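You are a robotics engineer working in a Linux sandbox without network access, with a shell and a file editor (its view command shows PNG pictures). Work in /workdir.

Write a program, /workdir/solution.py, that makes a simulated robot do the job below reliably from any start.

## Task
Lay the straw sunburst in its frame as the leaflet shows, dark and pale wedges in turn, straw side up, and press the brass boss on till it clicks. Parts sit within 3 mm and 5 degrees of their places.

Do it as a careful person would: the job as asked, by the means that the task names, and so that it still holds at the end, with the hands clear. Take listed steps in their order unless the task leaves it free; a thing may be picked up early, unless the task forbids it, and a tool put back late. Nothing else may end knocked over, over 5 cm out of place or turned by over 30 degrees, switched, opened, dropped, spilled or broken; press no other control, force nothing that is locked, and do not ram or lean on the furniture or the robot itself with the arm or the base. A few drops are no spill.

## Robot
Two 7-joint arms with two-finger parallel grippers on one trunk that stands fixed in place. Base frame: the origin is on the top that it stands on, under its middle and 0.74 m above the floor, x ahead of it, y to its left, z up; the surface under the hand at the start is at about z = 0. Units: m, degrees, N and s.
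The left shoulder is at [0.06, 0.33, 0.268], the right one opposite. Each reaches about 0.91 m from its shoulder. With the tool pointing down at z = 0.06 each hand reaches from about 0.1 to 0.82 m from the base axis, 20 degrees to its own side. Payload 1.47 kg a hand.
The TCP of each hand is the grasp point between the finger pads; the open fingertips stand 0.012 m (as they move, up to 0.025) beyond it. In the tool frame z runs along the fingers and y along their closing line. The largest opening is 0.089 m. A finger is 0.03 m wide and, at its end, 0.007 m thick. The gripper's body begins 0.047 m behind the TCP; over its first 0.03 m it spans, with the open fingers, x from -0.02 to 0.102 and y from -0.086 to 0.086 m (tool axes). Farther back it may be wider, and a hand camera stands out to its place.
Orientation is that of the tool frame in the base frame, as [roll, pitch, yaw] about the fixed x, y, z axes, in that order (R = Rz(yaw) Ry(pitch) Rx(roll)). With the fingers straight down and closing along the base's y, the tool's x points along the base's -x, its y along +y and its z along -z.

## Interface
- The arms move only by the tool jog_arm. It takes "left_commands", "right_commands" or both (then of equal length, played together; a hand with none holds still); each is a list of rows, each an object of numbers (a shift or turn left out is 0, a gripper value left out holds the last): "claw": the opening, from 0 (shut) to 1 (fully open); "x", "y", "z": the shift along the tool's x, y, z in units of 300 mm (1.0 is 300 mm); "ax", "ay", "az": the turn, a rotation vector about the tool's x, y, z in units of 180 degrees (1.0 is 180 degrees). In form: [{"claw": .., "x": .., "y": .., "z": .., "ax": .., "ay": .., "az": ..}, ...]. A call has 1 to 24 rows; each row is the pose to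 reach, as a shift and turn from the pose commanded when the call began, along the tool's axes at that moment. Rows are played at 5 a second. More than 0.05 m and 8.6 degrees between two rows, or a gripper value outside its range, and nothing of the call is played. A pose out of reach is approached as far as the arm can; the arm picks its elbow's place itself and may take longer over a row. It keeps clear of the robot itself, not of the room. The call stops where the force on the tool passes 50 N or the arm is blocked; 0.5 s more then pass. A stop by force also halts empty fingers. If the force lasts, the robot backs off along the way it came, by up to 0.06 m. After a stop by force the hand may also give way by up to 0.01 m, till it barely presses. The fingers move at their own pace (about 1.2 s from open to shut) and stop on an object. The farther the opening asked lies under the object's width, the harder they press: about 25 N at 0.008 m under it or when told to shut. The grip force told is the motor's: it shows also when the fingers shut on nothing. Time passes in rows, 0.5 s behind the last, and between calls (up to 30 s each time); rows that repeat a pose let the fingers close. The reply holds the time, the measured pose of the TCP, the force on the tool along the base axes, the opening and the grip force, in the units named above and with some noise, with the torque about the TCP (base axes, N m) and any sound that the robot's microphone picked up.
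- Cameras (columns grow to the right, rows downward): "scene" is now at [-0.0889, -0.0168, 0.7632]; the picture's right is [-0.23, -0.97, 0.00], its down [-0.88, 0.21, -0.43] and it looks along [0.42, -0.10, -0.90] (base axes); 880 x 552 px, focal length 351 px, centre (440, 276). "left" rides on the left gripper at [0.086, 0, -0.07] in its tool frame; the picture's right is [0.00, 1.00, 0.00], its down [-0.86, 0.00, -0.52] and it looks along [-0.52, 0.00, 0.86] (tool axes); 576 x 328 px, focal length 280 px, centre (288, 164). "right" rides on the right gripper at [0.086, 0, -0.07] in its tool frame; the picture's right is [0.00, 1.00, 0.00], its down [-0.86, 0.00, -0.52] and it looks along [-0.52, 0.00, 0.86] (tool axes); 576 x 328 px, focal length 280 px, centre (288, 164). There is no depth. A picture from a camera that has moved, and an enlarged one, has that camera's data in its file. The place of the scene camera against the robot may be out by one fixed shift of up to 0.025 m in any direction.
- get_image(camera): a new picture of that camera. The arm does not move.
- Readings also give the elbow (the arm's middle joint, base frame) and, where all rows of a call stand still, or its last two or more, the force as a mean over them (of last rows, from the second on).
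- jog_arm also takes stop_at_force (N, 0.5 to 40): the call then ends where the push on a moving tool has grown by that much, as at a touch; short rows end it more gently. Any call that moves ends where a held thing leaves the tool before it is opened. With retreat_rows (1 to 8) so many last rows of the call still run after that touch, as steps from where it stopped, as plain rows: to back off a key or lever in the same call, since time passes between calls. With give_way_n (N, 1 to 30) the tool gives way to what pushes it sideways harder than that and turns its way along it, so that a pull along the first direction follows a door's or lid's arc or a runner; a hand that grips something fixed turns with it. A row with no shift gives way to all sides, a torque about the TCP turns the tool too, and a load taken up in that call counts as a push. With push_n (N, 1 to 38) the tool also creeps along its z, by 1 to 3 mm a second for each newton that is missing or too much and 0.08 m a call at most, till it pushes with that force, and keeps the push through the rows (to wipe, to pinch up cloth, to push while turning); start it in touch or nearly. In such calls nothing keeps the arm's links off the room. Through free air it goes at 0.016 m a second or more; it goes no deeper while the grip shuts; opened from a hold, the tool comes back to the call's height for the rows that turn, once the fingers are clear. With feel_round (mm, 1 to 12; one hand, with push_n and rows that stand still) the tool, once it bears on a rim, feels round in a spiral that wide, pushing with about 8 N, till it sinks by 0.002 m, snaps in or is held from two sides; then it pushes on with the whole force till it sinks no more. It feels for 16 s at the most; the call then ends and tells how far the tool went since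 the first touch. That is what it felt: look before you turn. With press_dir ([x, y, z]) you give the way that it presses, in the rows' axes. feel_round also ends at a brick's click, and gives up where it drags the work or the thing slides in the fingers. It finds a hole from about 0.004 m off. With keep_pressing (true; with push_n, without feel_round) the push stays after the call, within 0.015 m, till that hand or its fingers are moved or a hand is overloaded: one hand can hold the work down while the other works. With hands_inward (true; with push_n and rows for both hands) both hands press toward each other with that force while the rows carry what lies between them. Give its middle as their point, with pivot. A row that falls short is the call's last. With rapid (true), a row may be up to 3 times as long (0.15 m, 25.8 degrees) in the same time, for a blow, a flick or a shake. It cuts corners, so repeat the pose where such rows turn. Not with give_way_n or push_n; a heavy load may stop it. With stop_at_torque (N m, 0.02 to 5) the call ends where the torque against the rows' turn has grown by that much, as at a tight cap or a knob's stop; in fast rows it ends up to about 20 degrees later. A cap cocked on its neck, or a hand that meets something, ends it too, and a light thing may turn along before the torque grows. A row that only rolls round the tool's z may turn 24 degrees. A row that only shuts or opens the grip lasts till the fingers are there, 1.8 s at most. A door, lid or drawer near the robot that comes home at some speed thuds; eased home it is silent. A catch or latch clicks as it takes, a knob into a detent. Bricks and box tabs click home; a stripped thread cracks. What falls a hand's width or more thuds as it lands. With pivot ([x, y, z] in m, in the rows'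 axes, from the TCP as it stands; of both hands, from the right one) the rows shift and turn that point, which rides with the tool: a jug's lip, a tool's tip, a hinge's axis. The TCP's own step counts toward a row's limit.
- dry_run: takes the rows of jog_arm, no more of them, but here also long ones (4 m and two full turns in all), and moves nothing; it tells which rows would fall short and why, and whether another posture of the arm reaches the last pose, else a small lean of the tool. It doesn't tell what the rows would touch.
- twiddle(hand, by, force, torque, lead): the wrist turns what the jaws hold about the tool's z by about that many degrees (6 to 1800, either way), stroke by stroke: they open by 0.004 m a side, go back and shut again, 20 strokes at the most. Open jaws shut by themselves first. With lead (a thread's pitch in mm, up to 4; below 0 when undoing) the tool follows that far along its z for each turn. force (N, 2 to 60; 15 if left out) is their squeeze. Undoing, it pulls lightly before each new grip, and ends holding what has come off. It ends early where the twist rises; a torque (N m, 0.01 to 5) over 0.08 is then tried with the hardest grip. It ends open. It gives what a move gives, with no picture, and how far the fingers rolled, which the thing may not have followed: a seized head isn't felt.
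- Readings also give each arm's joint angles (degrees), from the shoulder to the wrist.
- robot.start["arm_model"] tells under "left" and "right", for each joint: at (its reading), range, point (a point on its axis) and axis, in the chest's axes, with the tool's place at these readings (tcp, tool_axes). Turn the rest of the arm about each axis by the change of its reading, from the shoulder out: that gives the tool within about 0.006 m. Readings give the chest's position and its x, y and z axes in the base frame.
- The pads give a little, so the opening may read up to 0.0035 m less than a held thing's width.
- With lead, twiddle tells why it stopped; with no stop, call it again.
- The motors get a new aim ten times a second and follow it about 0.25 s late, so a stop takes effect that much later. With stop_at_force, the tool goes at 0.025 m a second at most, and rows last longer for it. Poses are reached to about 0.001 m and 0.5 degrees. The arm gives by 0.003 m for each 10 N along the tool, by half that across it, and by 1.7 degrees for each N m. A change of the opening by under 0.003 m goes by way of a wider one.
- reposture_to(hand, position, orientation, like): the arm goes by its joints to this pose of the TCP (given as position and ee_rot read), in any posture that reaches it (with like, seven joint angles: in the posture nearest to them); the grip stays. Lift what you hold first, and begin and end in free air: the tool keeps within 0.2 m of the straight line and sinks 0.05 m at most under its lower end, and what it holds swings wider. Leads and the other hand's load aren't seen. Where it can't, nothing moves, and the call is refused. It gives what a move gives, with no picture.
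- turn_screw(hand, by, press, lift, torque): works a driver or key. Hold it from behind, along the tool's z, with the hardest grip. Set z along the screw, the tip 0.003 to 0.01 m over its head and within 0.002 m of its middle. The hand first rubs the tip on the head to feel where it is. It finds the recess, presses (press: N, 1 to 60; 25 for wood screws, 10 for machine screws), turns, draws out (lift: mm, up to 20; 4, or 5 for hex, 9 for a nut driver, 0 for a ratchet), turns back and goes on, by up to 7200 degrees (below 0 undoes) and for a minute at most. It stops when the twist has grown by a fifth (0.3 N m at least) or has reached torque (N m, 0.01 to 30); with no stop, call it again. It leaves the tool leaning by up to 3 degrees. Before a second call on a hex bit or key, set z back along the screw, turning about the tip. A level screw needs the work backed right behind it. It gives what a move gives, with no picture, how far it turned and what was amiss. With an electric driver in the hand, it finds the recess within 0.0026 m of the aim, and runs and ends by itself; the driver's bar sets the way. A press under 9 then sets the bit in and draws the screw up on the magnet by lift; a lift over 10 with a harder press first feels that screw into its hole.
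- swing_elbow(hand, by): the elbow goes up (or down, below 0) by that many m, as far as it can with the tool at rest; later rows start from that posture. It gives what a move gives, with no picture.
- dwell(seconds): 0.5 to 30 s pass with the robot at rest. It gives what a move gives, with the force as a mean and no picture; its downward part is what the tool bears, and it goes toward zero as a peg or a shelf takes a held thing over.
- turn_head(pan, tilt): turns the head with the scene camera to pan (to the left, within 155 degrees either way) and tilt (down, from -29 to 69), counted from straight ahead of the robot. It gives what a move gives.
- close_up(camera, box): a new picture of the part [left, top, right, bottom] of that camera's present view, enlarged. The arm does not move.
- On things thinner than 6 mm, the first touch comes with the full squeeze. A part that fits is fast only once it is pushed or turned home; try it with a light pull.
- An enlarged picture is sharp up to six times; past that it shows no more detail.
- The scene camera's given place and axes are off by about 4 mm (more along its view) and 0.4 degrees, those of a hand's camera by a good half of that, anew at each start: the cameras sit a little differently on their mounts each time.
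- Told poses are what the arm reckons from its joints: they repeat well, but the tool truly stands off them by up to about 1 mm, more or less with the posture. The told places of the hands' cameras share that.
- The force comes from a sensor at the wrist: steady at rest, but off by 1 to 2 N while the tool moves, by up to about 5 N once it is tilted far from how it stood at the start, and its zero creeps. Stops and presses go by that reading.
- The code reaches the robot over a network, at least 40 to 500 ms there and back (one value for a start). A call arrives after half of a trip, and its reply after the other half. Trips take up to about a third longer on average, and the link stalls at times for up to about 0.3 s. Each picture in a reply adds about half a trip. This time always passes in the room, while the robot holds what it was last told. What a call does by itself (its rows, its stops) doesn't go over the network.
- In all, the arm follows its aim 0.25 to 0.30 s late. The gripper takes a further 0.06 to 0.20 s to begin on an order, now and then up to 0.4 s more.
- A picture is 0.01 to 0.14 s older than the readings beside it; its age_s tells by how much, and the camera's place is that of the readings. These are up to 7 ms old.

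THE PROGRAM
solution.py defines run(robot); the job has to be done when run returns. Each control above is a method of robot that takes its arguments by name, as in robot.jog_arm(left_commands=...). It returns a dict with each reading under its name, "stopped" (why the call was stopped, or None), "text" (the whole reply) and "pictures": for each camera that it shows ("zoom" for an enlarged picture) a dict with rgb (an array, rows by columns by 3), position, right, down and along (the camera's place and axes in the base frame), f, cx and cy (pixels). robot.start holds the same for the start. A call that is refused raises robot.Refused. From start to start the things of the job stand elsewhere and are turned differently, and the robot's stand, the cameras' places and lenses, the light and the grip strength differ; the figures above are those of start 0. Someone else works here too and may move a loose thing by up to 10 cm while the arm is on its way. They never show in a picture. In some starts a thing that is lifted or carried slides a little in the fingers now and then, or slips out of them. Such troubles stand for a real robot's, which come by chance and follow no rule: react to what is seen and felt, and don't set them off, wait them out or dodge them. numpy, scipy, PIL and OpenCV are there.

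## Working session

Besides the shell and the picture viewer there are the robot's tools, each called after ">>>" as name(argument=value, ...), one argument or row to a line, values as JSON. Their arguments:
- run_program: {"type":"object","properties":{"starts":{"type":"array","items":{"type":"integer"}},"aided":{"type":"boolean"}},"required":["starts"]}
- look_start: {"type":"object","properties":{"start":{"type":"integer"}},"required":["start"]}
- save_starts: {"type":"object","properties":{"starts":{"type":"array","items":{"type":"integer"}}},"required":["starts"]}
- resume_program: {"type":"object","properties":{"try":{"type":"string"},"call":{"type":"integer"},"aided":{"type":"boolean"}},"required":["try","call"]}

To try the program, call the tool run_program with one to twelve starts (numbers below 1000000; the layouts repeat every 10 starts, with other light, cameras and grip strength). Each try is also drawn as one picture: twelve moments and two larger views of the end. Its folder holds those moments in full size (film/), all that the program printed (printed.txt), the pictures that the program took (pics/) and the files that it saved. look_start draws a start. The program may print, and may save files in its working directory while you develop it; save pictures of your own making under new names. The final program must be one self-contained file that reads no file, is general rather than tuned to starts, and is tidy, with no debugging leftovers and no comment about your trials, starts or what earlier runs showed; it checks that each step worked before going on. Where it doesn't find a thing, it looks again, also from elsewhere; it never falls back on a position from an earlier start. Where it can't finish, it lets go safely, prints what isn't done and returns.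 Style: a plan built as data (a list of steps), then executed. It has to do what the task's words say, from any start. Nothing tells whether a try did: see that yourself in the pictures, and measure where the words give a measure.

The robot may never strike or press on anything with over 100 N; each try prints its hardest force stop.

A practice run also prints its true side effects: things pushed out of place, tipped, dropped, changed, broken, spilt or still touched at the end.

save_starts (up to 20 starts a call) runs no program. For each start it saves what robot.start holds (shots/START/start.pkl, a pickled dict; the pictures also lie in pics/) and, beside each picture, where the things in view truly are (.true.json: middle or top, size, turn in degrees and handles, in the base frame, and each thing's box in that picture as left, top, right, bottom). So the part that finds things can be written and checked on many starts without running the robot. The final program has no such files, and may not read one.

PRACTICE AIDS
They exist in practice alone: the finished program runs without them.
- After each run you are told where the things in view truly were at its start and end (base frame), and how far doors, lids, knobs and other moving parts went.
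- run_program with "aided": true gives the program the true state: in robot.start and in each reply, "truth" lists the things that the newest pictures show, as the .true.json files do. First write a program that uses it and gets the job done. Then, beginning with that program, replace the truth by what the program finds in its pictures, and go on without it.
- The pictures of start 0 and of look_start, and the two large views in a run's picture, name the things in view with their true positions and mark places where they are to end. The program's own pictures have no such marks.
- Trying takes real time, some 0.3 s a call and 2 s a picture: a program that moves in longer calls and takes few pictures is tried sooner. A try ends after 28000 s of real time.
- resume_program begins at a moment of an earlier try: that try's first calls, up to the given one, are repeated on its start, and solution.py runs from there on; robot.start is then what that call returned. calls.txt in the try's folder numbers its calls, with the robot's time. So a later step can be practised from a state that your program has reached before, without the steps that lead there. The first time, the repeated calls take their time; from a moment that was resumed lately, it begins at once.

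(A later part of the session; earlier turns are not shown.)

```bash
cd /workdir && ls && wc -l src/* && cat build.sh && cat src/d_trace.py
```

```text
__pycache__
ba_frame.py
ba_wedge.py
build.sh
dev.py
devtail.py
exp1.py
exp2.py
exp3.py
exp4.py
exp5.py
exp6.py
exp7.py
exphelp.py
holds.py
kin0.py
lg.sh
lib0.py
pics
pn.py
runs
shots
solution.py
src
start0
sub.py
t1.py
t10.py
t11.py
t12.py
t13.py
t14.py
t15.py
t16.py
t17.py
t18.py
t19.py
t2.py
t20.py
t21.py
t22.py
t23.py
t24.py
t25.py
t26.py
t27.py
t28.py
t29.py
t3.py
t4.py
t5.py
t6.py
t7.py
t8.py
t9.py
tmp
tools.py
x1.py
x2.py
    20 src/a_head.py
   292 src/b_geom.py
   260 src/c_vision.py
   215 src/d_find.py
   129 src/d_trace.py
   232 src/e_arm.py
    99 src/f_grip.py
   845 src/g_job.py
  2092 total
#!/bin/bash
# build.sh dev | final | resume STATEFILE [extra.py]
cd /workdir
if [ "$1" = final ]; then cat src/*.py | grep -v '# DEV' > solution.py; else cat src/*.py devtail.py > solution.py; fi
if [ "$1" = resume ]; then
python - "$2" >> solution.py <<'PY'
import sys,base64,zlib,pickle
b=open(sys.argv[1],'rb').read()
print(f"RESUME=pickle.loads(zlib.decompress(base64.b64decode({base64.b64encode(zlib.compress(b))!r})))")
print('resume at call',pickle.loads(b)['call'],file=sys.stderr)
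PY
[ -n "$3" ] && cat "$3" >> solution.py
fi
python -m py_compile solution.py && python -m pyflakes solution.py 2>/dev/null | head


# ---------------------------------------------------------------------------------------------
# Tracing a stray part, which may lie on any face and on top of other things
# ---------------------------------------------------------------------------------------------

def tints(colours):
    """Colours as two hues and a brightness, each in units of its usual spread."""
    r, g, b = np.moveaxis(colours, -1, 0)
    total = r + g + b + 40
    return np.stack([(g + b - 2 * r) / total / 0.16, (g - b) / total / 0.10, np.log(total) / 0.45], -1)


class Evidence:
    """For each pixel, how much better each colour of a missing solid explains it than a known scene does."""

    STEP, WORST, ANYTHING = 2, 6.0, 3.0
    DEEP_SHADES = np.array([(14, 26, 16), (24, 48, 48)], float)

    def __init__(self, picture, solid, scene, ignore):
        self.picture, self.solid = picture, solid
        grid = np.stack(np.meshgrid(*[np.arange(1, size, self.STEP) for size in picture.size]), -1)
        depth, known = picture.expected(scene, grid.reshape(-1, 2))
        self.depth, known = depth.reshape(grid.shape[:2]), known.reshape(*grid.shape[:2], 3)
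        seen = sampled(picture.smooth, grid)
        seen = tints(seen * np.clip(np.nanmedian(known / (seen + 1), axis=(0, 1)), 0.7, 1.4))

        def misfit(colours, worst):
            return np.fmin(((seen - tints(colours)) ** 2).sum(-1), worst)

        base = np.min([misfit(np.roll(known, shift, (0, 1)), self.ANYTHING)
                       for shift in product((-1, 0, 1), repeat=2)], axis=0)
        misfits = np.array([misfit(colour, self.WORST) for colour in solid.palette])
        sheens = [solid.palette[0] + share * (255 - solid.palette[0]) for share in (0.1, 0.2, 0.35)]
        misfits[0] = np.min([misfits[0]] + [misfit(colour, self.WORST) + 1.5 for colour in sheens], axis=0)
        misfits[1] = np.min([misfits[1]] + [misfit(colour, self.WORST) for colour in self.DEEP_SHADES], axis=0)
        blind = grown(glare_mask(picture), 4) | halo_mask(picture) | picture.cover(ignore, 6)
        self.gains = (base - misfits) * ~blind[grid[..., 1], grid[..., 0]]

    def cells(self, points):
        """The rows and columns at which points show, and whether nothing known hides them."""
        pixels = self.picture.project(points)
        columns, rows = np.moveaxis(np.clip(pixels, 0, self.picture.size - 2).astype(int) // self.STEP, -1, 0)
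        distance = np.linalg.norm(points - self.picture.eye, axis=-1)
        return rows, columns, self.picture.inside(pixels) & (distance < self.depth[rows, columns] + 0.002)

    def near(self, points):
        """How much of the missing solid's colours shows round some points."""
        rows, columns, shown = self.cells(points)
        return cv2.GaussianBlur(np.maximum(self.gains.max(0), 0), (0, 0), 7)[rows, columns] * shown

    def merits(self, places, points, faces):
        """The gain that the solid brings at each of some poses, given the points of its skin there."""
        rows, columns, shown = self.cells(points)
        normals = self.solid.planes[faces, :3] @ places[:, :3, :3].transpose(0, 2, 1)
        facing = np.maximum((unit(self.picture.eye - points) * normals).sum(-1), 0)
        return (self.gains[self.solid.shades(places)[:, faces], rows, columns] * facing * shown).mean(1)


class Relief:
    """The heights of a scene's tops round a place."""

    STEP, SIZE = 0.001, 600

    def __init__(self, scene, place):
        self.origin = place[:2, 3] - self.STEP * self.SIZE / 2
        self.heights = np.zeros((self.SIZE, self.SIZE))
        for solid, local in scene:
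            corners = carried(local, solid.corners)
            outline = cv2.convexHull(np.float32((corners[:, :2] - self.origin) / self.STEP))[:, 0]
            covered = fill(np.zeros(self.heights.shape, np.uint8), outline)
            self.heights = np.maximum(self.heights, covered * corners[:, 2].max())
        self.heights = cv2.erode(self.heights, np.ones((3, 3), np.uint8))

    def clearances(self, points):
        cells = np.clip(((points[..., :2] - self.origin) / self.STEP).astype(int), 0, self.SIZE - 1)
        return points[..., 2] - self.heights[cells[..., 1], cells[..., 0]]


def levelled(pictures, shape, fit, scene):
    """A fit made anew with the part flat on the table, if it is nearly so and the pictures agree."""
    lie = shape.lies[lie_of(shape, fit.place)]
    lying = fit.place @ lie
    if tilt_of(lying) > 8 or lying[2, 3] > 0.004:
        return fit
    flat = pose(*lying[:2, 3], 0, yaw_of(lying))
    level = fit_pose(pictures, [(shape.solid, inverse(lie))], flat, scene, LEVEL, (4, 3, 2))
    return replace(level, place=level.place @ inverse(lie)) if level.support > fit.support - 0.08 else fit


def trace(pictures, shape, lead, scene, ignore):
    """The best fit of a part within a hand's length of some place, among a known scene; and what it explains."""
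    views, relief = [Evidence(picture, shape.solid, scene, ignore) for picture in pictures], Relief(scene, lead)

    def merits(places, count):
        skin, faces = shape.solid.skin(count)
        points = carried_by_each(places, skin)
        gaps = relief.clearances(points)
        sunk, afloat = np.maximum(-gaps - 0.001, 0).mean(1), np.maximum(gaps.min(1) - 0.001, 0)
        propped = gaps.mean(1) - shape.height / 2
        gain = 4 * np.mean([view.merits(places, points, faces) for view in views], axis=0)
        return gain - sunk / 0.001 - afloat / 0.01 - np.maximum(propped, 0) / 0.04

    spots = np.array([(x, y, 0) for x, y in product(np.arange(-0.16, 0.161, 0.008), repeat=2)]) + lead[:3, 3]
    spots[:, 2] += 0.008 - relief.clearances(spots)
    spots = spots[np.argsort(-sum(view.near(spots) for view in views))[:150]]
    starts = []
    for lie in shape.lies:
        places = np.array([pose(x, y, 0, yaw) for x, y, _ in spots for yaw in range(0, 360, 15)]) @ inverse(lie)
        gaps = relief.clearances(carried_by_each(places, shape.solid.skin(120)[0]))
        places[:, 2, 3] -= np.percentile(gaps, 8, axis=1)
        starts += list(places[np.argsort(-merits(places, 120))[:10]])

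    places, random = np.array(starts), np.random.default_rng(0)
    for keep, size, count in ((40, 1.0, 120), (16, 0.6, 240), (8, 0.3, 480), (4, 0.15, 960)):
        places = places[np.argsort(-merits(places, count))[:keep]]
        for _ in range(8):
            steps = random.normal(size=(30, 6)) * (random.random((30, 6)) < 0.5) * (0.006, 0.003, 0.003, 10, 5, 5)
            around = places[:, None] @ np.array([np.eye(4)] + [motion(step * size) for step in steps])
            best = merits(around.reshape(-1, 4, 4), count).reshape(len(places), -1).argmax(1)
            places = around[np.arange(len(places)), best]

    fits = [fit_pose(pictures, whole([shape.solid]), place, scene, (0.003,) * 3 + (4.0,) * 3, (5, 3, 2, 2))
            for place in [*places, lead]]
    fits = [levelled(pictures, shape, fit, scene) for fit in fits]
    worth = merits(np.array([fit.place for fit in fits]), 960)
    best = int(np.argmax(worth + [fit.support for fit in fits]))
    dev('traced', merits(places, 960), worth, np.array([fit.support for fit in fits]), fits[best].count, 'lie', lie_of(shape, fits[best].place), 'tilt', tilt_of(fits[best].place @ shape.lies[lie_of(shape, fits[best].place)]), fits[best].place[:3, 3] * 1e3, yaw_of(fits[best].place))  # DEV
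    return fits[best], worth[best]
```

```bash
cd /workdir && cat src/g_job.py
```

```text
# ---------------------------------------------------------------------------------------------
# The job
# ---------------------------------------------------------------------------------------------

HUB = "hub"                 # the boss's place, as a cell's number is a wedge's
LOOK_RISE = 0.07            # a part is looked at from this far above its grip
CARRY_HEIGHT = 0.042        # of a carried part's underside: just over the hub's pin
RELEASE = 0.005             # the fingers open by this much to let go
HEAD_VIEWS = ((0, 64), (-15, 58), (15, 58), (-30, 64), (30, 64))
SEARCH_PLACES = [pose(x, y) for y in (-0.62, -0.42, -0.14, 0.14, 0.38) for x in (0.20, 0.48)]
SPARE_PLACES = [pose(x, y) for x in np.arange(0.14, 0.55, 0.02) for y in np.arange(-0.62, 0.39, 0.02)]
MEETING_PLACES = [pose(x, y, 0.16) for y in (0.08, 0.02, 0.14) for x in (0.34, 0.39)]


@dataclass
class Hold:
    """A part in a hand: the lie that it is to be put down in, its pose in the tool's axes, and the opening."""
    arm: Arm
    shape: object
    lie: int
    held: np.ndarray
    opening: float

    def __post_init__(self):
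        self.last_felt = self.place

    @property
    def place(self):
        return self.arm.tool @ self.held

    @property
    def lost_at(self):
        """About where the part is if it has slipped out: the arm goes on a little before it stops."""
        back = self.last_felt[:3, 3] - self.place[:3, 3]
        return pose(*unit(back) * min(np.linalg.norm(back) / 2, 0.08)) @ self.place

    @property
    def bottom(self):
        return carried(self.place, self.shape.solid.corners)[:, 2].min()

    @property
    def points(self):
        return np.vstack([hand_points(self.opening), part_points(self.shape, self.held)])

    def tool_for(self, place):
        return place @ inverse(self.held)


@dataclass
class Choice:
    """How a part is to be taken."""
    arm: Arm
    grip: Grip
    tool: np.ndarray
    opening: float
    cost: float

    @property
    def view(self):
        return backed(self.tool, LOOK_RISE)

    @property
    def in_view(self):
        away = step_between(self.arm.tool, self.view)
        return np.linalg.norm(away[:3]) < 0.025 and np.linalg.norm(away[3:]) < 20


class Job:
    """What is known of the table, and the steps that work on it."""

    def __init__(self, robot):
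        self.robot = robot
        self.arms = [Arm(robot, "right"), Arm(robot, "left")]
        self.frame = self.leaflet = self.hold = None
        self.frame_in_scene = None      # the frame's pose as the scene camera has it
        self.loose = []                 # sightings of the parts that lie on the table
        self.lead = None                # where the part in work was last, if it has gone astray
        self.laid = {}                  # by cell, each laid wedge's pose in the frame's axes
        self.boss_on = False
        self.view_turns = cycle((0, 40, -40))

    # -- What stands where

    def obstacles(self):
        """The tall things that the hands have to keep off."""
        scene = POLE + [(ARM_FOOT, arm.base) for arm in self.arms]
        if self.leaflet is not None:
            scene += [(LEAFLET, self.leaflet), (WALL, pose(*self.leaflet[:2, 3]))]
        return scene

    def panel(self):
        """The frame with the wedges laid so far, in the frame's axes."""
        return whole(FRAME_SOLIDS) + [(shape_for(cell).solid, place) for cell, place in self.laid.items()]

    def low_things(self, arm, but=None):
        parts = [(part.shape.solid, part.place) for part in self.loose if part is not but]
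        return moved(self.panel(), arm.frame) + parts

    def hand_room(self, tool, opening, around):
        """How far the hand stays off the tall things, and its body off the table and what lies around."""
        local = hand_points(opening)
        body = carried(tool, local[local[:, 2] < -0.04])
        low = min(body[:, 2].min(), room_for(body, around)) if body[:, 2].min() < 0.06 else np.inf
        return min(low, room_for(carried(tool, local), self.obstacles()))

    def over_frame(self, point, margin=0.0):
        x, y, _ = carried(inverse(self.frame), point)
        return abs(x) < HALF_X + RIM_WIDTH + margin and abs(y) < HALF_Y + RIM_WIDTH + margin

    def on_open_table(self, point):
        """Whether a point is on the table, beside the frame and within a hand's reach."""
        near = any(apart(pose(*point), arm.base) < 0.8 for arm in self.arms)
        return near and point[0] > -0.12 and not self.over_frame(point)

    def spare_places(self, arm, near):
        """Places close by where an arm could grip a part with ease, if nothing lay there."""
        return [spot for spot in SPARE_PLACES if 0.25 < apart(spot, arm.base) < 0.7 and apart(spot, near) < 0.35
                and not self.over_frame(spot[:3, 3], 0.03)]

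    def seat_for(self, cell, arm, held, frame):
        """The pose that a part is to have. The boss is round, so it is turned to suit the arm."""
        if cell == HUB:
            return pose(*frame[:2, 3], frame[2, 3] + HUB_TOP, arm.bearing(frame) - yaw_of(inverse(held)))
        return frame @ seat_of(cell)

    def left_at(self, shape, place):
        """Remember where a part was left. Unless it lies plainly on the table, it will have to be traced."""
        if place[2, 2] > 0.98 and place[2, 3] < 0.005 and self.on_open_table(place[:3, 3]):
            self.lead = None
            self.loose.append(Sighting(shape, pose(*place[:2, 3], 0.0, yaw_of(place)), 0.003))
        else:
            self.lead = place

    # -- Getting about

    def way_to(self, arm, goal, opening=None):
        """The poses that take a hand, with what it may hold, to a goal; or None."""
        laden = self.hold and self.hold.arm is arm
        points = self.hold.points if laden else hand_points(max(arm.opening, opening or 0.0))
        return arm.route(goal, points, self.obstacles())

    def can_travel(self, arm, goal, *onward):
        way = self.way_to(arm, goal)
        return way is not None and arm.can_follow(way + list(onward), None)

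    def travel(self, arm, goal, opening=None):
        way = self.way_to(arm, goal, opening)
        if way is None:
            raise Trouble(f"the {arm.side} hand has no clear way")
        if self.hold and self.hold.arm is arm: dev_drop(self, arm, way)  # DEV
        arm.move(way, opening, pace=0.03 if self.hold else 0.045)

    def straighten(self, arm, parked=False):
        """Bring an arm to a plain posture."""
        if not arm.parked:
            try:
                self.travel(arm, arm.base @ arm.REST)
            except Trouble:
                arm.move([at_height(arm.tool, arm.REST[2, 3])])
        arm.rest(parked)

    def park(self, but=None):
        """Swing the arms out to their sides."""
        for arm in reversed(self.arms):
            if arm is not but and not arm.parked:
                self.straighten(arm, parked=True)

    def use(self, arm):
        self.park(but=arm)
        if arm.parked or arm.askew:
            self.straighten(arm)

    def arms_for(self, place):
        """Both arms, the better one for a place first. The right one is nearer the frame."""
        return sorted(self.arms, key=lambda arm: apart(arm.base, place) - 0.12 * arm.sign)

    # -- Looking

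    def scene_picture(self):
        return Picture(self.robot.get_image(camera="scene")["pictures"]["scene"])

    def overviews(self):
        """Pictures of the whole table from all three cameras, with the arms out of the way."""
        self.park()
        picture = self.scene_picture()
        picture.camera = self.frame @ inverse(self.frame_in_scene) @ picture.camera
        yield picture
        for arm in self.arms:
            yield arm.look()

    def look_at(self, place, height=0.20, twists=(0, 90, -90, 135, -135)):
        """A picture of a place from the better hand's camera."""
        arm = self.arms_for(place)[0]
        self.use(arm)
        distance = np.clip(apart(arm.base, place), 0.26, 0.68)
        for back, aside, twist in product((0.0, 0.05, 0.10, 0.15), (0, 20, -20, 40, -40), twists):
            view = arm.base @ pose(yaw=arm.bearing(place) + aside) @ hand_at(distance - back, 0, height, twist)
            if (arm.may_reach(view) and room_for(carried(view, hand_points(FULL_OPENING)), self.obstacles()) > 0.025
                    and self.can_travel(arm, view)):
                self.travel(arm, view, FULL_OPENING)
                return arm.look()
        raise Trouble("a place can't be looked at")

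    def look_round(self, place):
        """Pictures of a place from three sides: each time from others, so that glare lies elsewhere."""
        arm, turn, pictures = self.arms_for(place)[0], next(self.view_turns), []
        for twist in sorted((turn + 90, turn, turn - 90), reverse=bool(arm.twist(arm.tool) < 0)):
            with suppress(Trouble):
                pictures.append(self.look_at(place, 0.14, (twist, twist + 30, twist - 30)))
        return pictures or [self.look_at(place)]

    def note(self, picture):
        """Bring the list of loose parts up to date with a picture; returns the parts in it."""
        fixed = [(LEAFLET, self.leaflet)] + moved(self.panel(), self.frame)
        found = [part for shapes in (SHAPES, [BOSS]) for part in find_parts(picture, shapes, fixed, self.on_open_table)]
        kept = [old for old in self.loose if not is_gone(picture, old, fixed)
                and not any(new.overlaps(old) and new.doubt < max(old.doubt, 0.0012) for new in found)]
        self.loose = kept + [new for new in found if not any(new.overlaps(old) for old in kept)]
        dev_stock(self, picture, found)  # DEV
        return found

    def search(self):
        """More and more pictures of the table."""
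        yield from self.overviews()
        doubtful = sorted((part for part in self.loose if part.doubt > 0.0012), key=lambda part: -part.doubt)
        for place in SEARCH_PLACES + [part.place for part in doubtful]:
            with suppress(Trouble):
                yield self.look_at(place)

    def review(self, pictures, place):
        """Note the parts round a place, and keep only those wedges whose edges the pictures bear out."""
        for picture in pictures:
            self.note(picture)
        for part in [part for part in self.loose if part.shape is not BOSS and apart(part.place, place) < 0.22]:
            rest = self.low_things(self.arms_for(place)[0], but=part)
            fits = {shape: fit_pose(pictures, whole([shape.solid]), part.place, rest)
                    for shape in [part.shape] + lookalikes(part.shape)}
            shape, fit = max(fits.items(), key=lambda item: item[1].support)
            dev('review', part.shape.name, part.place[:2, 3] * 1e3, fit.support, fit.sought, shape is part.shape)  # DEV
            if fit.sought > 100 and fit.support > 0.78:
                part.shape, part.place, part.doubt = shape, fit.place, 0.0008
            elif fit.sought > 60 and fit.support < (0.78 if part.doubt > 0.002 else 0.55):
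                self.loose.remove(part)

    def track_down(self, shape, lead, patience=1):
        """A part that has gone astray near some place, or None. What may be it is looked at again."""
        known, self.lead = [part for part in self.loose if part.shape is shape], None
        for look in range(3):
            pictures, arm = self.look_round(lead), self.arms_for(lead)[0]
            dev_case(self, pictures, shape, lead, arm)  # DEV
            self.review(pictures, lead)
            self.loose = [part for part in self.loose if part.shape is not shape or any(map(part.overlaps, known))]
            fit, worth = trace(pictures, shape, lead, self.low_things(arm), self.obstacles())
            if worth > 0.1 and fit.support > max(0.62, 0.85 - worth):
                stray, self.lead = Sighting(shape, fit.place, 0.001, stray=True), fit.place
                self.loose = [part for part in self.loose if not stray.overlaps(part) or fit.place[2, 3] > 0.008]
                return stray
            if worth > 0.0 and worth + fit.support > 0.6:
                lead = fit.place
            elif look + 1 >= patience:
                break
        return None

    def find(self, shape):
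        """A part of some shape: the stray, if there is one, or else a loose one, searched for if need be."""
        if self.lead is not None and (part := self.track_down(shape, self.lead, patience=2)):
            return part
        pictures = self.search()
        while not any(part.shape is shape for part in self.loose) and (picture := next(pictures, None)):
            self.note(picture)
        if parts := [part for part in self.loose if part.shape is shape]:
            return min(parts, key=lambda part: part.doubt)
        for lead in [self.frame] + SEARCH_PLACES:
            with suppress(Trouble):
                if part := self.track_down(shape, lead):
                    return part
        raise Impasse("the part isn't to be seen")

    def inspect(self, picture, part):
        """Measure a part in a picture from close by, wherever near its old place it is now."""
        found, panel = self.note(picture), moved(self.panel(), self.frame)
        guesses = [new for new in found if new.shape is part.shape and apart(new.place, part.place) < 0.15]
        for guess in sorted(guesses, key=lambda guess: apart(guess.place, part.place)) + [part]:
            fit = fit_pose([picture], whole([part.shape.solid]), guess.place, panel)
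            rivals = [fit_pose([picture], whole([new.shape.solid]), new.place, panel).support + 0.1
                      for new in found if new.shape is not part.shape and new.overlaps(guess)]
            rivals += [fit_pose([picture], whole([shape.solid]), fit.place, panel).support
                       for shape in lookalikes(part.shape)]
            dev('fit', fit.support, fit.count, mm(step_between(guess.place, fit.place)), rivals)  # DEV
            if fit.support > max([0.7 if guess is part else 0.55] + rivals) and fit.count > 15:
                seen = Sighting(part.shape, fit.place, 0.0005)
                self.loose = [other for other in self.loose if not other.overlaps(seen)] + [seen]
                return seen
        self.disturb(part)
        raise Trouble("it isn't where it was")

    def frame_in(self, picture, arm, rest):
        """The frame's pose as one picture of a hand camera shows it."""
        fit = fit_pose([picture], self.panel(), arm.frame, rest, (0.002, 0.002, 0.001, 0.05, 0.05, 0.5), (4, 3, 2))
        dev('frame', fit.support, fit.count, mm(step_between(arm.frame, fit.place)))  # DEV
        return fit.place if fit.support > 0.45 and fit.count > 60 and apart(fit.place, arm.frame) < 0.003 else arm.frame

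    def measure_hold(self):
        """Measure how the part lies in the fingers; returns the frame's pose in the same picture."""
        hold, arm = self.hold, self.hold.arm
        self.check_hold()
        picture, panel = arm.look(), moved(self.panel(), arm.frame)
< truncated lines 310-531 >
...or spot in self.spare_places(arm, arm.tool) for twist in (65, -65, 115, -115)])
        points = np.vstack([finger_points(hold.opening + 0.02)[::12], part_points(hold.shape, hold.held)[::2]])
        things = self.low_things(arm)
        room = np.minimum(room_for(carried_by_each(spots, points) * (1, 1, 0) + (0, 0, 0.004), things),
                          room_for(carried_by_each(spots, hand_points(hold.opening)[::3]), self.obstacles()) - 0.01)
        merit = np.minimum(room, 0.035) - 0.04 * np.linalg.norm(spots[:, :2, 3] - arm.tool[:2, 3], axis=1)
        for tool in spots[np.argsort(-merit)[:40]]:
            above = at_height(tool, max(arm.tool[2, 3], tool[2, 3] + CARRY_HEIGHT))
            if self.hand_room(tool, hold.opening, things) > 0.008 and self.can_travel(arm, above, tool):
                dev('aside', mm(step_between(np.eye(4), tool @ hold.held)))  # DEV
                self.travel(arm, above)
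                arm.move([raised(tool, 0.02)], pace=0.02)
                return self.put_down()
        raise Trouble("there is no room to put it down")

    # -- Letting go

    def release(self):
        """Let go and rise clear; returns where the part was left."""
        hold, arm = self.hold, self.hold.arm
        self.hold, self.lead = None, hold.place
        arm.set_opening(min(max(arm.opening, hold.opening) + RELEASE, FULL_OPENING))
        arm.move([raised(arm.tool, 0.024)], pace=0.006)
        arm.move([raised(arm.tool, 0.035)], FULL_OPENING, pace=0.012)
        return self.lead

    def put_down(self):
        """Lower the held part where it is till it bears, and let go."""
        hold, arm = self.hold, self.hold.arm
        left = arm.feel_down(raised(arm.tool, -hold.bottom - 0.004), pace=0.002)
        dev('put down', left * 1e3 - 4)  # DEV
        self.check_hold()
        self.left_at(hold.shape, self.release())

    def let_go(self):
        """Set a held part aside, if there is one, and get the hands clear of the table."""
        if self.hold:
            hold, arm = self.hold, self.hold.arm
            arm.set_opening(0.0)
            with suppress(Trouble):
                self.check_hold()
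                arm.move([raised(arm.tool, max(CARRY_HEIGHT - hold.bottom, 0.0))], pace=0.01)
                self.set_aside()
            if self.hold and self.holds_on():
                self.put_down()
            elif self.hold:
                dev('fallen', mm(step_between(np.eye(4), hold.place)), hold.lost_at[:3, 3] * 1e3)  # DEV
                self.hold, self.lead = None, hold.lost_at
        for arm in self.arms:
            if arm.tool[2, 3] < 0.09:
                arm.move([at_height(arm.tool, 0.09)], pace=0.015)

    def retry(self, name, attempt, times=20):
        """Repeat an attempt till it tells that it is done."""
        for _ in range(times):
            try:
                self.let_go()
                if attempt():
                    return
            except Trouble as trouble:
                print(f"{name}: {trouble}.")
                dev('TROUBLE', trouble)  # DEV
        raise Impasse("all attempts failed")

    # -- Laying a part

    def bring(self, part, cell, tried):
        """Bring a part over its place; tells whether it is there, or has only been put where it is easier to take."""
        dev('part', part.shape.name, mm(step_between(np.eye(4), part.place)), part.doubt * 1e3)  # DEV
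        part, choice = self.approach(part, cell, tried)
        if not choice:
            tried.clear()
            self.drag(part)
            return False
        arm, grip = choice.arm, choice.grip
        tried.append(choice)
        self.take(part, choice)
        if grip.purpose == LAY:
            seat = self.seat_for(cell, arm, grip.held, arm.frame)
            self.travel(arm, self.hold.tool_for(at_height(seat, CARRY_HEIGHT)))
            return True
        if grip.purpose == TURN_OVER:
            self.turn_over()
        self.set_aside()
        return False

    def line_up(self, cell, frame, height, outward=0.0):
        """The tool's pose that holds the part at some height over its seat."""
        hold = self.hold
        seat = self.seat_for(cell, hold.arm, hold.held, frame) @ pose(x=outward)
        return hold.tool_for(raised(seat, height))

    def lower(self, cell, outward):
        """Lower the held wedge past the hub and the rim; returns how far above its seat it comes to rest."""
        arm, frame = self.hold.arm, self.measure_hold()
        over_hub, over_rim = HUB_TOP - FLOOR + 0.004, RIM_TOP - FLOOR + 0.003
        seated = self.line_up(cell, frame, 0.0)
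        if tilt_of(seated) > 6 or finger_room(seated, arm.opening + 0.003, moved(self.panel(), frame)) < -0.0005:
            raise Trouble("it has slid too far in the fingers")
        arm.settle(self.line_up(cell, frame, over_hub, outward + 0.0015))
        left = arm.feel_down(self.line_up(cell, frame, over_rim, outward + 0.0015), pace=0.002)
        if left > 0.002:
            return over_rim + left
        for _ in range(3):
            target = self.line_up(cell, self.measure_hold(), over_rim, outward)
            step = step_between(arm.tool, target)
            arm.settle(target)
            if np.linalg.norm(step[:2]) < 0.0025 and np.linalg.norm(step[3:]) < 1.5:
                break
        below = raised(target, -over_rim - 0.003)
        left = arm.feel_down(below) - 0.003
        if 0.0015 < left < 0.0045:
            dev('again', left * 1e3)  # DEV
            left = arm.feel_down(below, force=5.0) - 0.003
        dev('down', left * 1e3, outward * 1e3, mm(step_between(below, arm.tool)), arm.read('joint angles'))  # DEV
        return left

    def seat_wedge(self, cell):
        """Set the held wedge into its cell. Where it catches tells which way to shift it for the next go."""
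        arm, outward = self.hold.arm, -0.0003
        for _ in range(4):
            left = self.lower(cell, outward)
            if left < 0.0025:
                return
            on_rim = 0.0035 < left < RIM_TOP - FLOOR + 0.002
            outward = max(outward - 0.0006, -0.0012) if on_rim else outward + 0.0004
            arm.move([raised(arm.tool, max(CARRY_HEIGHT - 0.006 - FLOOR - left, 0.004))], pace=0.005)
        raise Trouble("it doesn't go down into its cell")

    def accept(self, cell, place, frame):
        """Tell whether a wedge at some pose lies in its cell, and if so, count it as laid."""
        corners = shape_for(cell).solid.corners
        off = carried(inverse(frame @ seat_of(cell)) @ place, corners) - corners
        dev('off seat', cell, np.abs(off).max(0) * 1e3)  # DEV
        if (np.abs(off) > (0.0025, 0.002, 0.0015)).any():
            return False
        self.laid[cell], self.lead = inverse(frame) @ place, None
        return True

    def check_wedge(self, cell, arm):
        """Look whether the wedge that was just let go lies in its cell."""
        picture, body = arm.look(), whole([shape_for(cell).solid])
        frame = self.frame_in(picture, arm, moved(body, arm.frame @ seat_of(cell)))
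        fit = fit_pose([picture], body, frame @ seat_of(cell), moved(self.panel(), frame),
                       (0.001, 0.001, 1e-6, 1e-3, 1e-3, 1.5), (5, 3, 2))
        dev('seated', cell, fit.support, fit.count, mm(step_between(frame @ seat_of(cell), fit.place)))  # DEV
        return fit.support > 0.6 and fit.count > 20 and self.accept(cell, fit.place, frame)

    def seat_boss(self):
        """Lower the held boss onto the hub's pin, feeling for it with a light push."""
        hold, arm = self.hold, self.hold.arm
        for each in self.arms:
            each.clicked = False
        for _ in range(3):
            for _ in range(2):
                frame = self.measure_hold()
                arm.settle(self.line_up(HUB, frame, PIN_TOP - HUB_TOP + 0.003))
            left = arm.feel_down(self.line_up(HUB, frame, 0.0))
            dev('boss down', left * 1e3)  # DEV
            if not arm.clicked:
                arm.play([arm.tool] * 10, push_n=8, feel_round=3)
            self.check_hold()
            dev('boss at', arm.reading['stopped'], mm(step_between(frame, hold.place)))  # DEV
            if arm.clicked or hold.bottom < HUB_TOP + 0.003 and apart(hold.place, frame) < 0.004:
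                return
            arm.move([at_height(arm.tool, arm.tool[2, 3] - hold.bottom + CARRY_HEIGHT)], pace=0.003)
        raise Trouble("it doesn't go onto the pin")

    # -- The plan's steps

    def survey(self):
        """Find the frame and the leaflet."""
        self.park()
        for pan, tilt in HEAD_VIEWS:
            self.robot.turn_head(pan=pan, tilt=tilt)
            picture = self.scene_picture()
            self.frame_in_scene = find_frame(picture, lift=0.03)
            if self.frame_in_scene is not None:
                picture.camera = raised(picture.camera, -self.frame_in_scene[2, 3])
                leaflet = find_leaflet(picture)
                if leaflet is not None:
                    self.frame, self.leaflet = at_height(self.frame_in_scene, 0.0), at_height(leaflet, 0.0)
                    return
        raise Impasse("the frame or the leaflet isn't to be seen")

    def sight_in(self, index):
        """Look at the frame from all round with one hand, which also tells how its camera truly sits."""
        arm = self.arms[index]
        self.use(arm)
        for extra in (0.0, 0.03, 0.06):
            pictures, frame = [], None
            for twist, aside, height in ((-135, 0, 0.15), (-45, 0.03, 0.10), (45, -0.03, 0.10), (135, 0, 0.10)):
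                centre = pose(*(self.frame if frame is None else frame)[:2, 3], 0, arm.bearing(self.frame) + twist)
                self.travel(arm, centre @ hand_at(0.03, aside, height + extra, 0), FULL_OPENING)
                pictures.append(arm.look())
                frame = find_frame(pictures[-1]) if frame is None else frame
            if frame is not None:
                fit, mount = calibrate(pictures, whole(FRAME_SOLIDS), frame, np.eye(4))
                dev('calibrated', arm.side, fit.support, fit.count, mm(step_between(np.eye(4), fit.place)), mm(step_between(np.eye(4), mount)))  # DEV
                if fit.support > 0.6:
                    arm.frame, arm.mount = fit.place, mount
                    self.leaflet = fit.place @ inverse(self.frame) @ self.leaflet
                    self.frame = fit.place
                    return
        raise Impasse(f"the {arm.side} hand's camera can't make out the frame")

    def take_stock(self):
        for picture in self.overviews():
            self.note(picture)

    def lay(self, cell):
        tried = []

        def attempt():
            part = self.find(shape_for(cell))
            if part.stray and self.accept(cell, part.place, self.arms_for(part.place)[0].frame):
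                return True
            if not self.bring(part, cell, tried):
                return False
            arm = self.hold.arm
            self.seat_wedge(cell)
            self.release()
            return self.check_wedge(cell, arm)

        dev('=====', cell)  # DEV
        self.retry(f"The wedge for cell {cell}", attempt)

    def check_panel(self):
        """Look whether each cell still shows straw all over; one that doesn't is laid again."""
        pictures, frame = self.look_round(self.frame), self.arms_for(self.frame)[0].frame
        panel = moved(self.panel(), frame)
        shares = {cell: straw_share(pictures, shape_for(cell), frame @ place, panel)
                  for cell, place in self.laid.items()}
        dev('shares', np.array(list(shares.values())))  # DEV
        for cell in [cell for cell, share in shares.items() if share < 0.85]:
            self.lead = frame @ self.laid.pop(cell)
            self.lay(cell)

    def set_boss(self):
        """Put the boss on the hub's pin."""
        tried = []

        def attempt():
            part = self.find(BOSS)
            on_pin = part.stray and np.linalg.norm(part.place[:3, 3] - raised(self.frame, HUB_TOP)[:3, 3]) < 0.002
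            if not on_pin:
                if not self.bring(part, HUB, tried):
                    return False
                self.seat_boss()
                self.release()
            self.lead, self.boss_on = None, True
            return True

        dev('===== boss')  # DEV
        self.retry("The boss", attempt)

    def press_boss(self):
        """Press on the boss with shut fingers till it clicks. If it doesn't, it is put on anew."""
        def attempt():
            if not self.boss_on:
                self.set_boss()
            arm = self.arms_for(self.frame)[0]
            self.use(arm)
            home = hand_at(*arm.frame[:2, 3], HUB_TOP + BOSS_HEIGHT + tip_length(0.0), arm.bearing(arm.frame))
            self.travel(arm, raised(home, 0.04))
            arm.set_opening(0.0)
            arm.move([raised(home, 0.012)], pace=0.01)
            left = arm.feel_down(raised(home, -0.003)) - 0.003
            for force in (15, 25, 38) if -0.002 < left < 0.004 else ():
                arm.play([arm.tool] * 10, push_n=force)
                dev('press', force, left * 1e3, mm(step_between(home, arm.tool)), [a.clicked for a in self.arms])  # DEV
                if any(each.clicked for each in self.arms) and arm.tool[2, 3] - home[2, 3] < 0.001:
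                    arm.move([raised(home, 0.04)], pace=0.01)
                    return True
            self.lead, self.boss_on = raised(self.frame, HUB_TOP), False
            raise Trouble("it hasn't clicked")

        self.retry("The boss", attempt, times=3)

    def clear_hands(self):
        self.let_go()
        self.park()


# The leaflet's steps 2 to 5: the dark wedges first, then the pale ones between them.
LEAFLET_STEPS = ((1, 15, 13, 11), (7, 9, 3, 5), (2, 0, 14, 12), (4, 6, 8, 10))

PLAN = [("find the frame and the leaflet", Job.survey),
        ("sight in the left hand", Job.sight_in, 1),
        ("sight in the right hand", Job.sight_in, 0),
        ("find the parts", Job.take_stock),
        *[(f"lay the {'dark' if cell % 2 else 'pale'} wedge of cell {cell}", Job.lay, cell)
          for cells in LEAFLET_STEPS for cell in cells],
        ("check the panel", Job.check_panel),
        ("put the boss on", Job.set_boss),
        ("press the boss till it clicks", Job.press_boss),
        ("clear the hands", Job.clear_hands)]


def run(robot):
    robot = Spy(robot)  # DEV
    job = Job(robot)
    for index, (_, step, *arguments) in enumerate(PLAN):
        if dev_step(job, index): continue  # DEV
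        try:
            step(job, *arguments)
        except Exception as trouble:
            import traceback; dev(traceback.format_exc())  # DEV
            with suppress(Trouble):
                job.clear_hands()
            dev_time()  # DEV
            print(f"Stopped: {trouble}. Not done: {'; '.join(name for name, *_ in PLAN[index:])}.")
            return
    dev_time()  # DEV
    print("The sunburst is laid and the boss has clicked home.")
```

```bash
cd /workdir && sed -n 305,535p src/g_job.py
```

```text
    def measure_hold(self):
        """Measure how the part lies in the fingers; returns the frame's pose in the same picture."""
        hold, arm = self.hold, self.hold.arm
        self.check_hold()
        picture, panel = arm.look(), moved(self.panel(), arm.frame)
        slide = (hold.opening - arm.opening) / hold.shape.taper
        usual = 0.5 if hold.shape is BOSS else 0.85 if abs(slide) > 0.0012 else 0.68
        fit = fit_held(picture, hold.shape.solid, hold.place @ pose(x=slide), panel, usual)
        dev('held', fit.support, fit.count, mm(step_between(hold.place, fit.place)), 'tilt', tilt_of(fit.place), 'op', arm.opening * 1e3)  # DEV
        if fit.support < 0.45:
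            raise Trouble("it can't be made out in the fingers")
        hold.held, hold.opening = inverse(arm.tool) @ fit.place, arm.opening
        return self.frame_in(picture, arm, [(hold.shape.solid, fit.place)])

    # -- Taking a part

    def choices(self, arm, part, cell, purpose, tried):
        """The grips that an arm may have room and reach for, best first."""
        around, panel, choices = self.low_things(arm, but=part), moved(self.panel(), arm.frame), []
        for grip in grips_for(part.shape, lie_of(part.shape, part.place), purpose):
            tool = part.place @ grip.tool
            ends = [tool, self.seat_for(cell, arm, grip.held, arm.frame) @ grip.tool] if purpose == LAY else [tool]
            crowded = any(apart(tool, other.base) < 0.2 for other in self.arms if other is not arm)
            if crowded or not all(arm.may_reach(end) for end in ends):
                continue
            hand = self.hand_room(tool, grip.span + 0.012, around)
            if hand < 0.006 or carried(tool, finger_points(grip.span))[:, 2].min() < 0.0005:
                continue
            opening, room = opening_for(tool, grip.span, around)
            seat_room = finger_room(ends[1], grip.span + RELEASE, panel) if purpose == LAY else np.inf
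            if room < 0.0012 or seat_room < 0.0003:
                continue
            wants = [(0.004 - room) / 0.001, (0.002 - seat_room) / 0.001, (0.02 - hand) / 0.005,
                     (0.215 - arm.stretch(tool)) / 0.008, 2 * sum(old.grip is grip for old in tried)]
            wants += [(abs(arm.twist(end)) - 140) / 15 for end in ends]
            choices.append(Choice(arm, grip, tool, opening, grip.cost + np.maximum(wants, 0).sum()))
        # What one grip can't reach, most of the others at the same attitude can't either.
        ranks = Counter()
        for choice in sorted(choices, key=lambda choice: choice.cost):
            choice.cost += ranks[choice.grip.attitude]
            ranks[choice.grip.attitude] += 1
        return sorted(choices, key=lambda choice: choice.cost)[:20]

    def bears_out(self, choice, part, cell):
        """Whether a dry run finds that the hand can take a part and, if it is to, lay it."""
        arm, grip, hand = choice.arm, choice.grip, hand_points(choice.opening)
        way, lifted, onward = arm.route(choice.view, hand, self.obstacles()), raised(choice.tool, CARRY_HEIGHT), []
        if grip.purpose == LAY:
            seat = self.seat_for(cell, arm, grip.held, arm.frame)
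            points = np.vstack([hand, part_points(part.shape, grip.held)])
            onward = arm.route(at_height(seat, CARRY_HEIGHT) @ grip.tool, points, self.obstacles(), lifted)
            onward = onward and onward + [seat @ grip.tool]
        return None not in (way, onward) and arm.can_follow(way + [choice.tool, lifted] + onward, choice.opening)

    def choose(self, part, cell, tried, before=None):
        """The best way to take a part; None if there is none, or too many have failed there.

        An earlier choice is kept to if it is still good.
        """
        first = LAY if lie_of(part.shape, part.place) == UPRIGHT else TURN_OVER
        failures = Counter((old.grip.purpose, old.arm) for old in tried if apart(old.tool, part.place) < 0.06)
        arms = sorted(self.arms_for(part.place), key=lambda arm: apart(arm.base, part.place) < 0.225)
        kinds = sorted(product((first, SHIFT), arms), key=lambda kind: failures[kind] // 2)
        if failures.total() >= 6:
            return None
        if before:
            kinds.sort(key=lambda kind: kind != (before.grip.purpose, before.arm))
        for purpose, arm in kinds:
            choices = self.choices(arm, part, cell, purpose, tried)
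            if before:
                choices.sort(key=lambda choice: choice.cost - 2 * (choice.grip.attitude == before.grip.attitude))
            dev('choices', arm.side, purpose, len(choices))  # DEV
            for afresh in (False, True) if choices else ():
                if afresh:
                    self.straighten(arm)
                elif arm.parked or not choices[0].in_view:
                    self.use(arm)
                for choice in choices:
                    if self.bears_out(choice, part, cell):
                        dev('chosen', purpose, choice.cost, choice.grip.attitude, 'grip', mm(step_between(DOWN, choice.grip.tool))[:3], 'open', (choice.opening - choice.grip.span) * 1e3, 'twist', arm.twist(choice.tool))  # DEV
                        return choice
                    dev('no', choice.cost, choice.grip.attitude)  # DEV
        return None

    def approach(self, part, cell, tried):
        """Bring a hand over a part; returns the part as seen from there, and the choice of grip if there is one."""
        choice = self.choose(part, cell, tried)
        for _ in range(0 if part.stray else 3):
            if choice:
                self.travel(choice.arm, choice.view, choice.opening)
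            old, part = part, self.inspect(choice.arm.look() if choice else self.look_at(part.place, 0.14), part)
            choice = self.choose(part, cell, tried, choice if part.overlaps(old) else None)
            if not choice or choice.in_view:
                break
        if choice and not choice.in_view:
            self.travel(choice.arm, choice.view, choice.opening)
        return part, choice

    def disturb(self, part):
        """Count a part as astray, till it is known better."""
        self.loose, self.lead = [other for other in self.loose if other is not part], part.place

    def take(self, part, choice):
        """Grip a part and lift it."""
        arm, grip = choice.arm, choice.grip
        arm.move([backed(choice.tool, 0.027)], choice.opening, pace=0.02)
        if abs(arm.opening - choice.opening) > 0.0015:
            arm.set_opening(choice.opening)
        arm.settle(backed(choice.tool, 0.025))
        self.disturb(part)
        if arm.feel_down(choice.tool, pace=0.003, force=4.0) > 0.0025:
            raise Trouble("the fingers met something on the way down")
        held = inverse(arm.tool) @ part.place
        arm.set_opening(0.0)
        dev('gripped', grip.span * 1e3, arm.opening * 1e3, mm(step_between(choice.tool, arm.tool)), arm.read('joint angles'))  # DEV
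        if not (0.004 if grip.purpose == SHIFT else grip.span - 0.004) < arm.opening < grip.span + 0.004:
            arm.set_opening(choice.opening)
            raise Trouble("the fingers didn't get it")
        # The pads have drawn the part to the middle between them.
        held = grip.held if grip.purpose == SHIFT else pose(y=(grip.held - held)[1, 3]) @ held
        self.hold, self.lead = Hold(arm, part.shape, lie_of(part.shape, part.place), held, arm.opening), None
        arm.move([raised(arm.tool, max(CARRY_HEIGHT - self.hold.bottom, 0.015))], pace=0.012)
        self.check_hold()

    def holds_on(self):
        return self.hold.arm.opening > max(0.004, self.hold.opening - 0.012)

    def check_hold(self):
        if not self.holds_on():
            raise Trouble("it has left the fingers")
        self.hold.last_felt = self.hold.place

    # -- Moving a part that can't be laid as it lies

    def roomy_shifts(self, arm, part):
        """Straight shifts that would give a part more room, best first."""
        shifts = np.array([(*spot[:2, 3] - part.place[:2, 3], 0) for spot in self.spare_places(arm, part.place)])
        outline, things = part_points(part.shape, part.place), self.low_things(arm, but=part) + self.obstacles()
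        outline[:, 2] = outline[:, 2].min() + 0.004
        room = np.array([room_for(outline + share * shifts[:, None], things) for share in np.linspace(0, 1, 8)])
        merit = (np.minimum(room[-1], 0.025) + 3 * np.minimum(room.min(0) - np.minimum(room[0], 0.003), 0)
                 - 0.08 * np.linalg.norm(shifts, axis=1))
        return shifts[np.argsort(-merit)[:4]]

    def stroke_for(self, arm, part):
        """The first and last pose of a stroke that slides a part with the shut fingertips on its top."""
        around, over = self.low_things(arm, but=part), carried(part.place, (0, 0, part.shape.height / 2)) + (0, 0, 1)
        top = over - (0, 0, part.shape.solid.entry(carried(inverse(part.place), over), -part.place[2:3, :3])[0][0])

        def has_room(tool):
            return (arm.may_reach(tool) and finger_room(tool, 0.0, around) > 0.001
                    and self.hand_room(tool, 0.0, around) > 0.008)

        leans, twists = (0, 12, 20, 28), (0, 90, -90, 45, -45, 135, -135)
        for shift, lean, twist in product(self.roomy_shifts(arm, part), leans, twists):
            attitude = pose(yaw=arm.bearing(part.place)) @ motion([0, 0, 0, 0, lean, 0]) @ hand_at(0, 0, 0, twist)
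            tool = fingertips_on(top, attitude)
            way = list(takewhile(has_room, [tool] + in_steps([tool, pose(*shift) @ tool], 0.005)))
            if len(way) > 3 and self.can_travel(arm, raised(tool, LOOK_RISE), tool, way[-1]):
                return tool, way[-1]
        raise Trouble("no hand can get at it")

    def drag(self, part):
        """Slide a part that no grip has room for."""
        arm = self.arms_for(part.place)[0]
        self.use(arm)
        tool, end = self.stroke_for(arm, part)
        dev('drag', mm(step_between(np.eye(4), tool)), mm(step_between(tool, end)))  # DEV
        self.travel(arm, raised(tool, LOOK_RISE), 0.0)
        arm.set_opening(0.0)
        arm.move([raised(tool, 0.012)], pace=0.015)
        self.disturb(part)
        if abs(arm.feel_down(raised(tool, -0.005)) - 0.005) > 0.004:
            raise Trouble("the fingertips didn't meet its top")
        slide = end @ inverse(tool)
        dev('touched', mm(step_between(tool, arm.tool)), arm.read('contact_force'))  # DEV
        arm.move([slide @ arm.tool], pace=0.004, push_n=6)
        dev('dragged', mm(step_between(end, arm.tool)), arm.read('contact_force'))  # DEV
        arm.move([raised(arm.tool, LOOK_RISE)], pace=0.015)
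        self.left_at(part.shape, slide @ part.place)

    def turn_over(self):
        """Pass the held wedge to the other hand, which takes it from the straw side."""
        hold, giver = self.hold, self.hold.arm
        taker = next(arm for arm in self.arms if arm is not giver)
        middle = carried(inverse(hold.held), finger_points(hold.opening))[:, 0].max() + 0.004 + PAD_HALF
        options = []
        for spot, end, heading in product(MEETING_PLACES, (0, 180), (0, 180)):
            grip, span = tool_on(hold.shape, UPRIGHT, middle, end, 0, deep_height(hold.shape))
            take = spot @ motion([0, 0, 0, 90 * taker.sign, 0, 0]) @ pose(yaw=heading) @ DOWN
            give = hold.tool_for(take @ inverse(grip))
            if give[2, 2] < 0.3:
                options.append((abs(giver.twist(give)) + abs(taker.twist(take)), grip, give, take))
        options.sort(key=lambda option: option[0] // 100)
        giver.move([at_height(giver.tool, MEETING_PLACES[0][2, 3])], pace=0.02)
        for _, grip, give, take in options:
            if self.can_travel(giver, give):
                break
        else:
            raise Trouble("the hands have nowhere to meet")
        dev('turn over', hold.lie, middle * 1e3, mm(step_between(np.eye(4), give)), mm(step_between(np.eye(4), take)))  # DEV
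        self.travel(giver, give)
        self.check_hold()
        take, opening = hold.place @ grip, min(span + 0.016, FULL_OPENING)
        try:
            self.straighten(taker)
            self.travel(taker, backed(take, 0.07), opening)
            taker.set_opening(opening)
            taker.move([backed(take, 0.025)], pace=0.012)
            taker.move([take], pace=0.003, stop_at_force=4.0)
            taker.set_opening(0.0)
            dev('taken', span * 1e3, taker.opening * 1e3, taker.read('contact_force'), giver.read('joint angles'), taker.read('joint angles'))  # DEV
            if taker.opening < span - 0.008:
                raise Trouble("the other hand didn't get it")
            self.hold = Hold(taker, hold.shape, UPRIGHT, inverse(grip), taker.opening)
        finally:
            free = taker if self.hold is hold else giver
            free.set_opening(min(max(free.opening, span) + 0.016, FULL_OPENING))
            free.move([backed(free.tool, 0.07)], pace=0.012)
            self.straighten(free, parked=True)

    def set_aside(self):
        """Put the held part down on a free patch of the table, turned so that it can be gripped from either end."""
        hold, arm = self.hold, self.hold.arm
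        lying = inverse(hold.held @ hold.shape.lies[hold.lie])
        spots = np.array([pose(*spot[:2, 3], 0, arm.bearing(spot) + twist - yaw_of(lying)) @ lying
                          for spot in self.spare_places(arm, arm.tool) for twist in (65, -65, 115, -115)])
        points = np.vstack([finger_points(hold.opening + 0.02)[::12], part_points(hold.shape, hold.held)[::2]])
        things = self.low_things(arm)
        room = np.minimum(room_for(carried_by_each(spots, points) * (1, 1, 0) + (0, 0, 0.004), things),
                          room_for(carried_by_each(spots, hand_points(hold.opening)[::3]), self.obstacles()) - 0.01)
```

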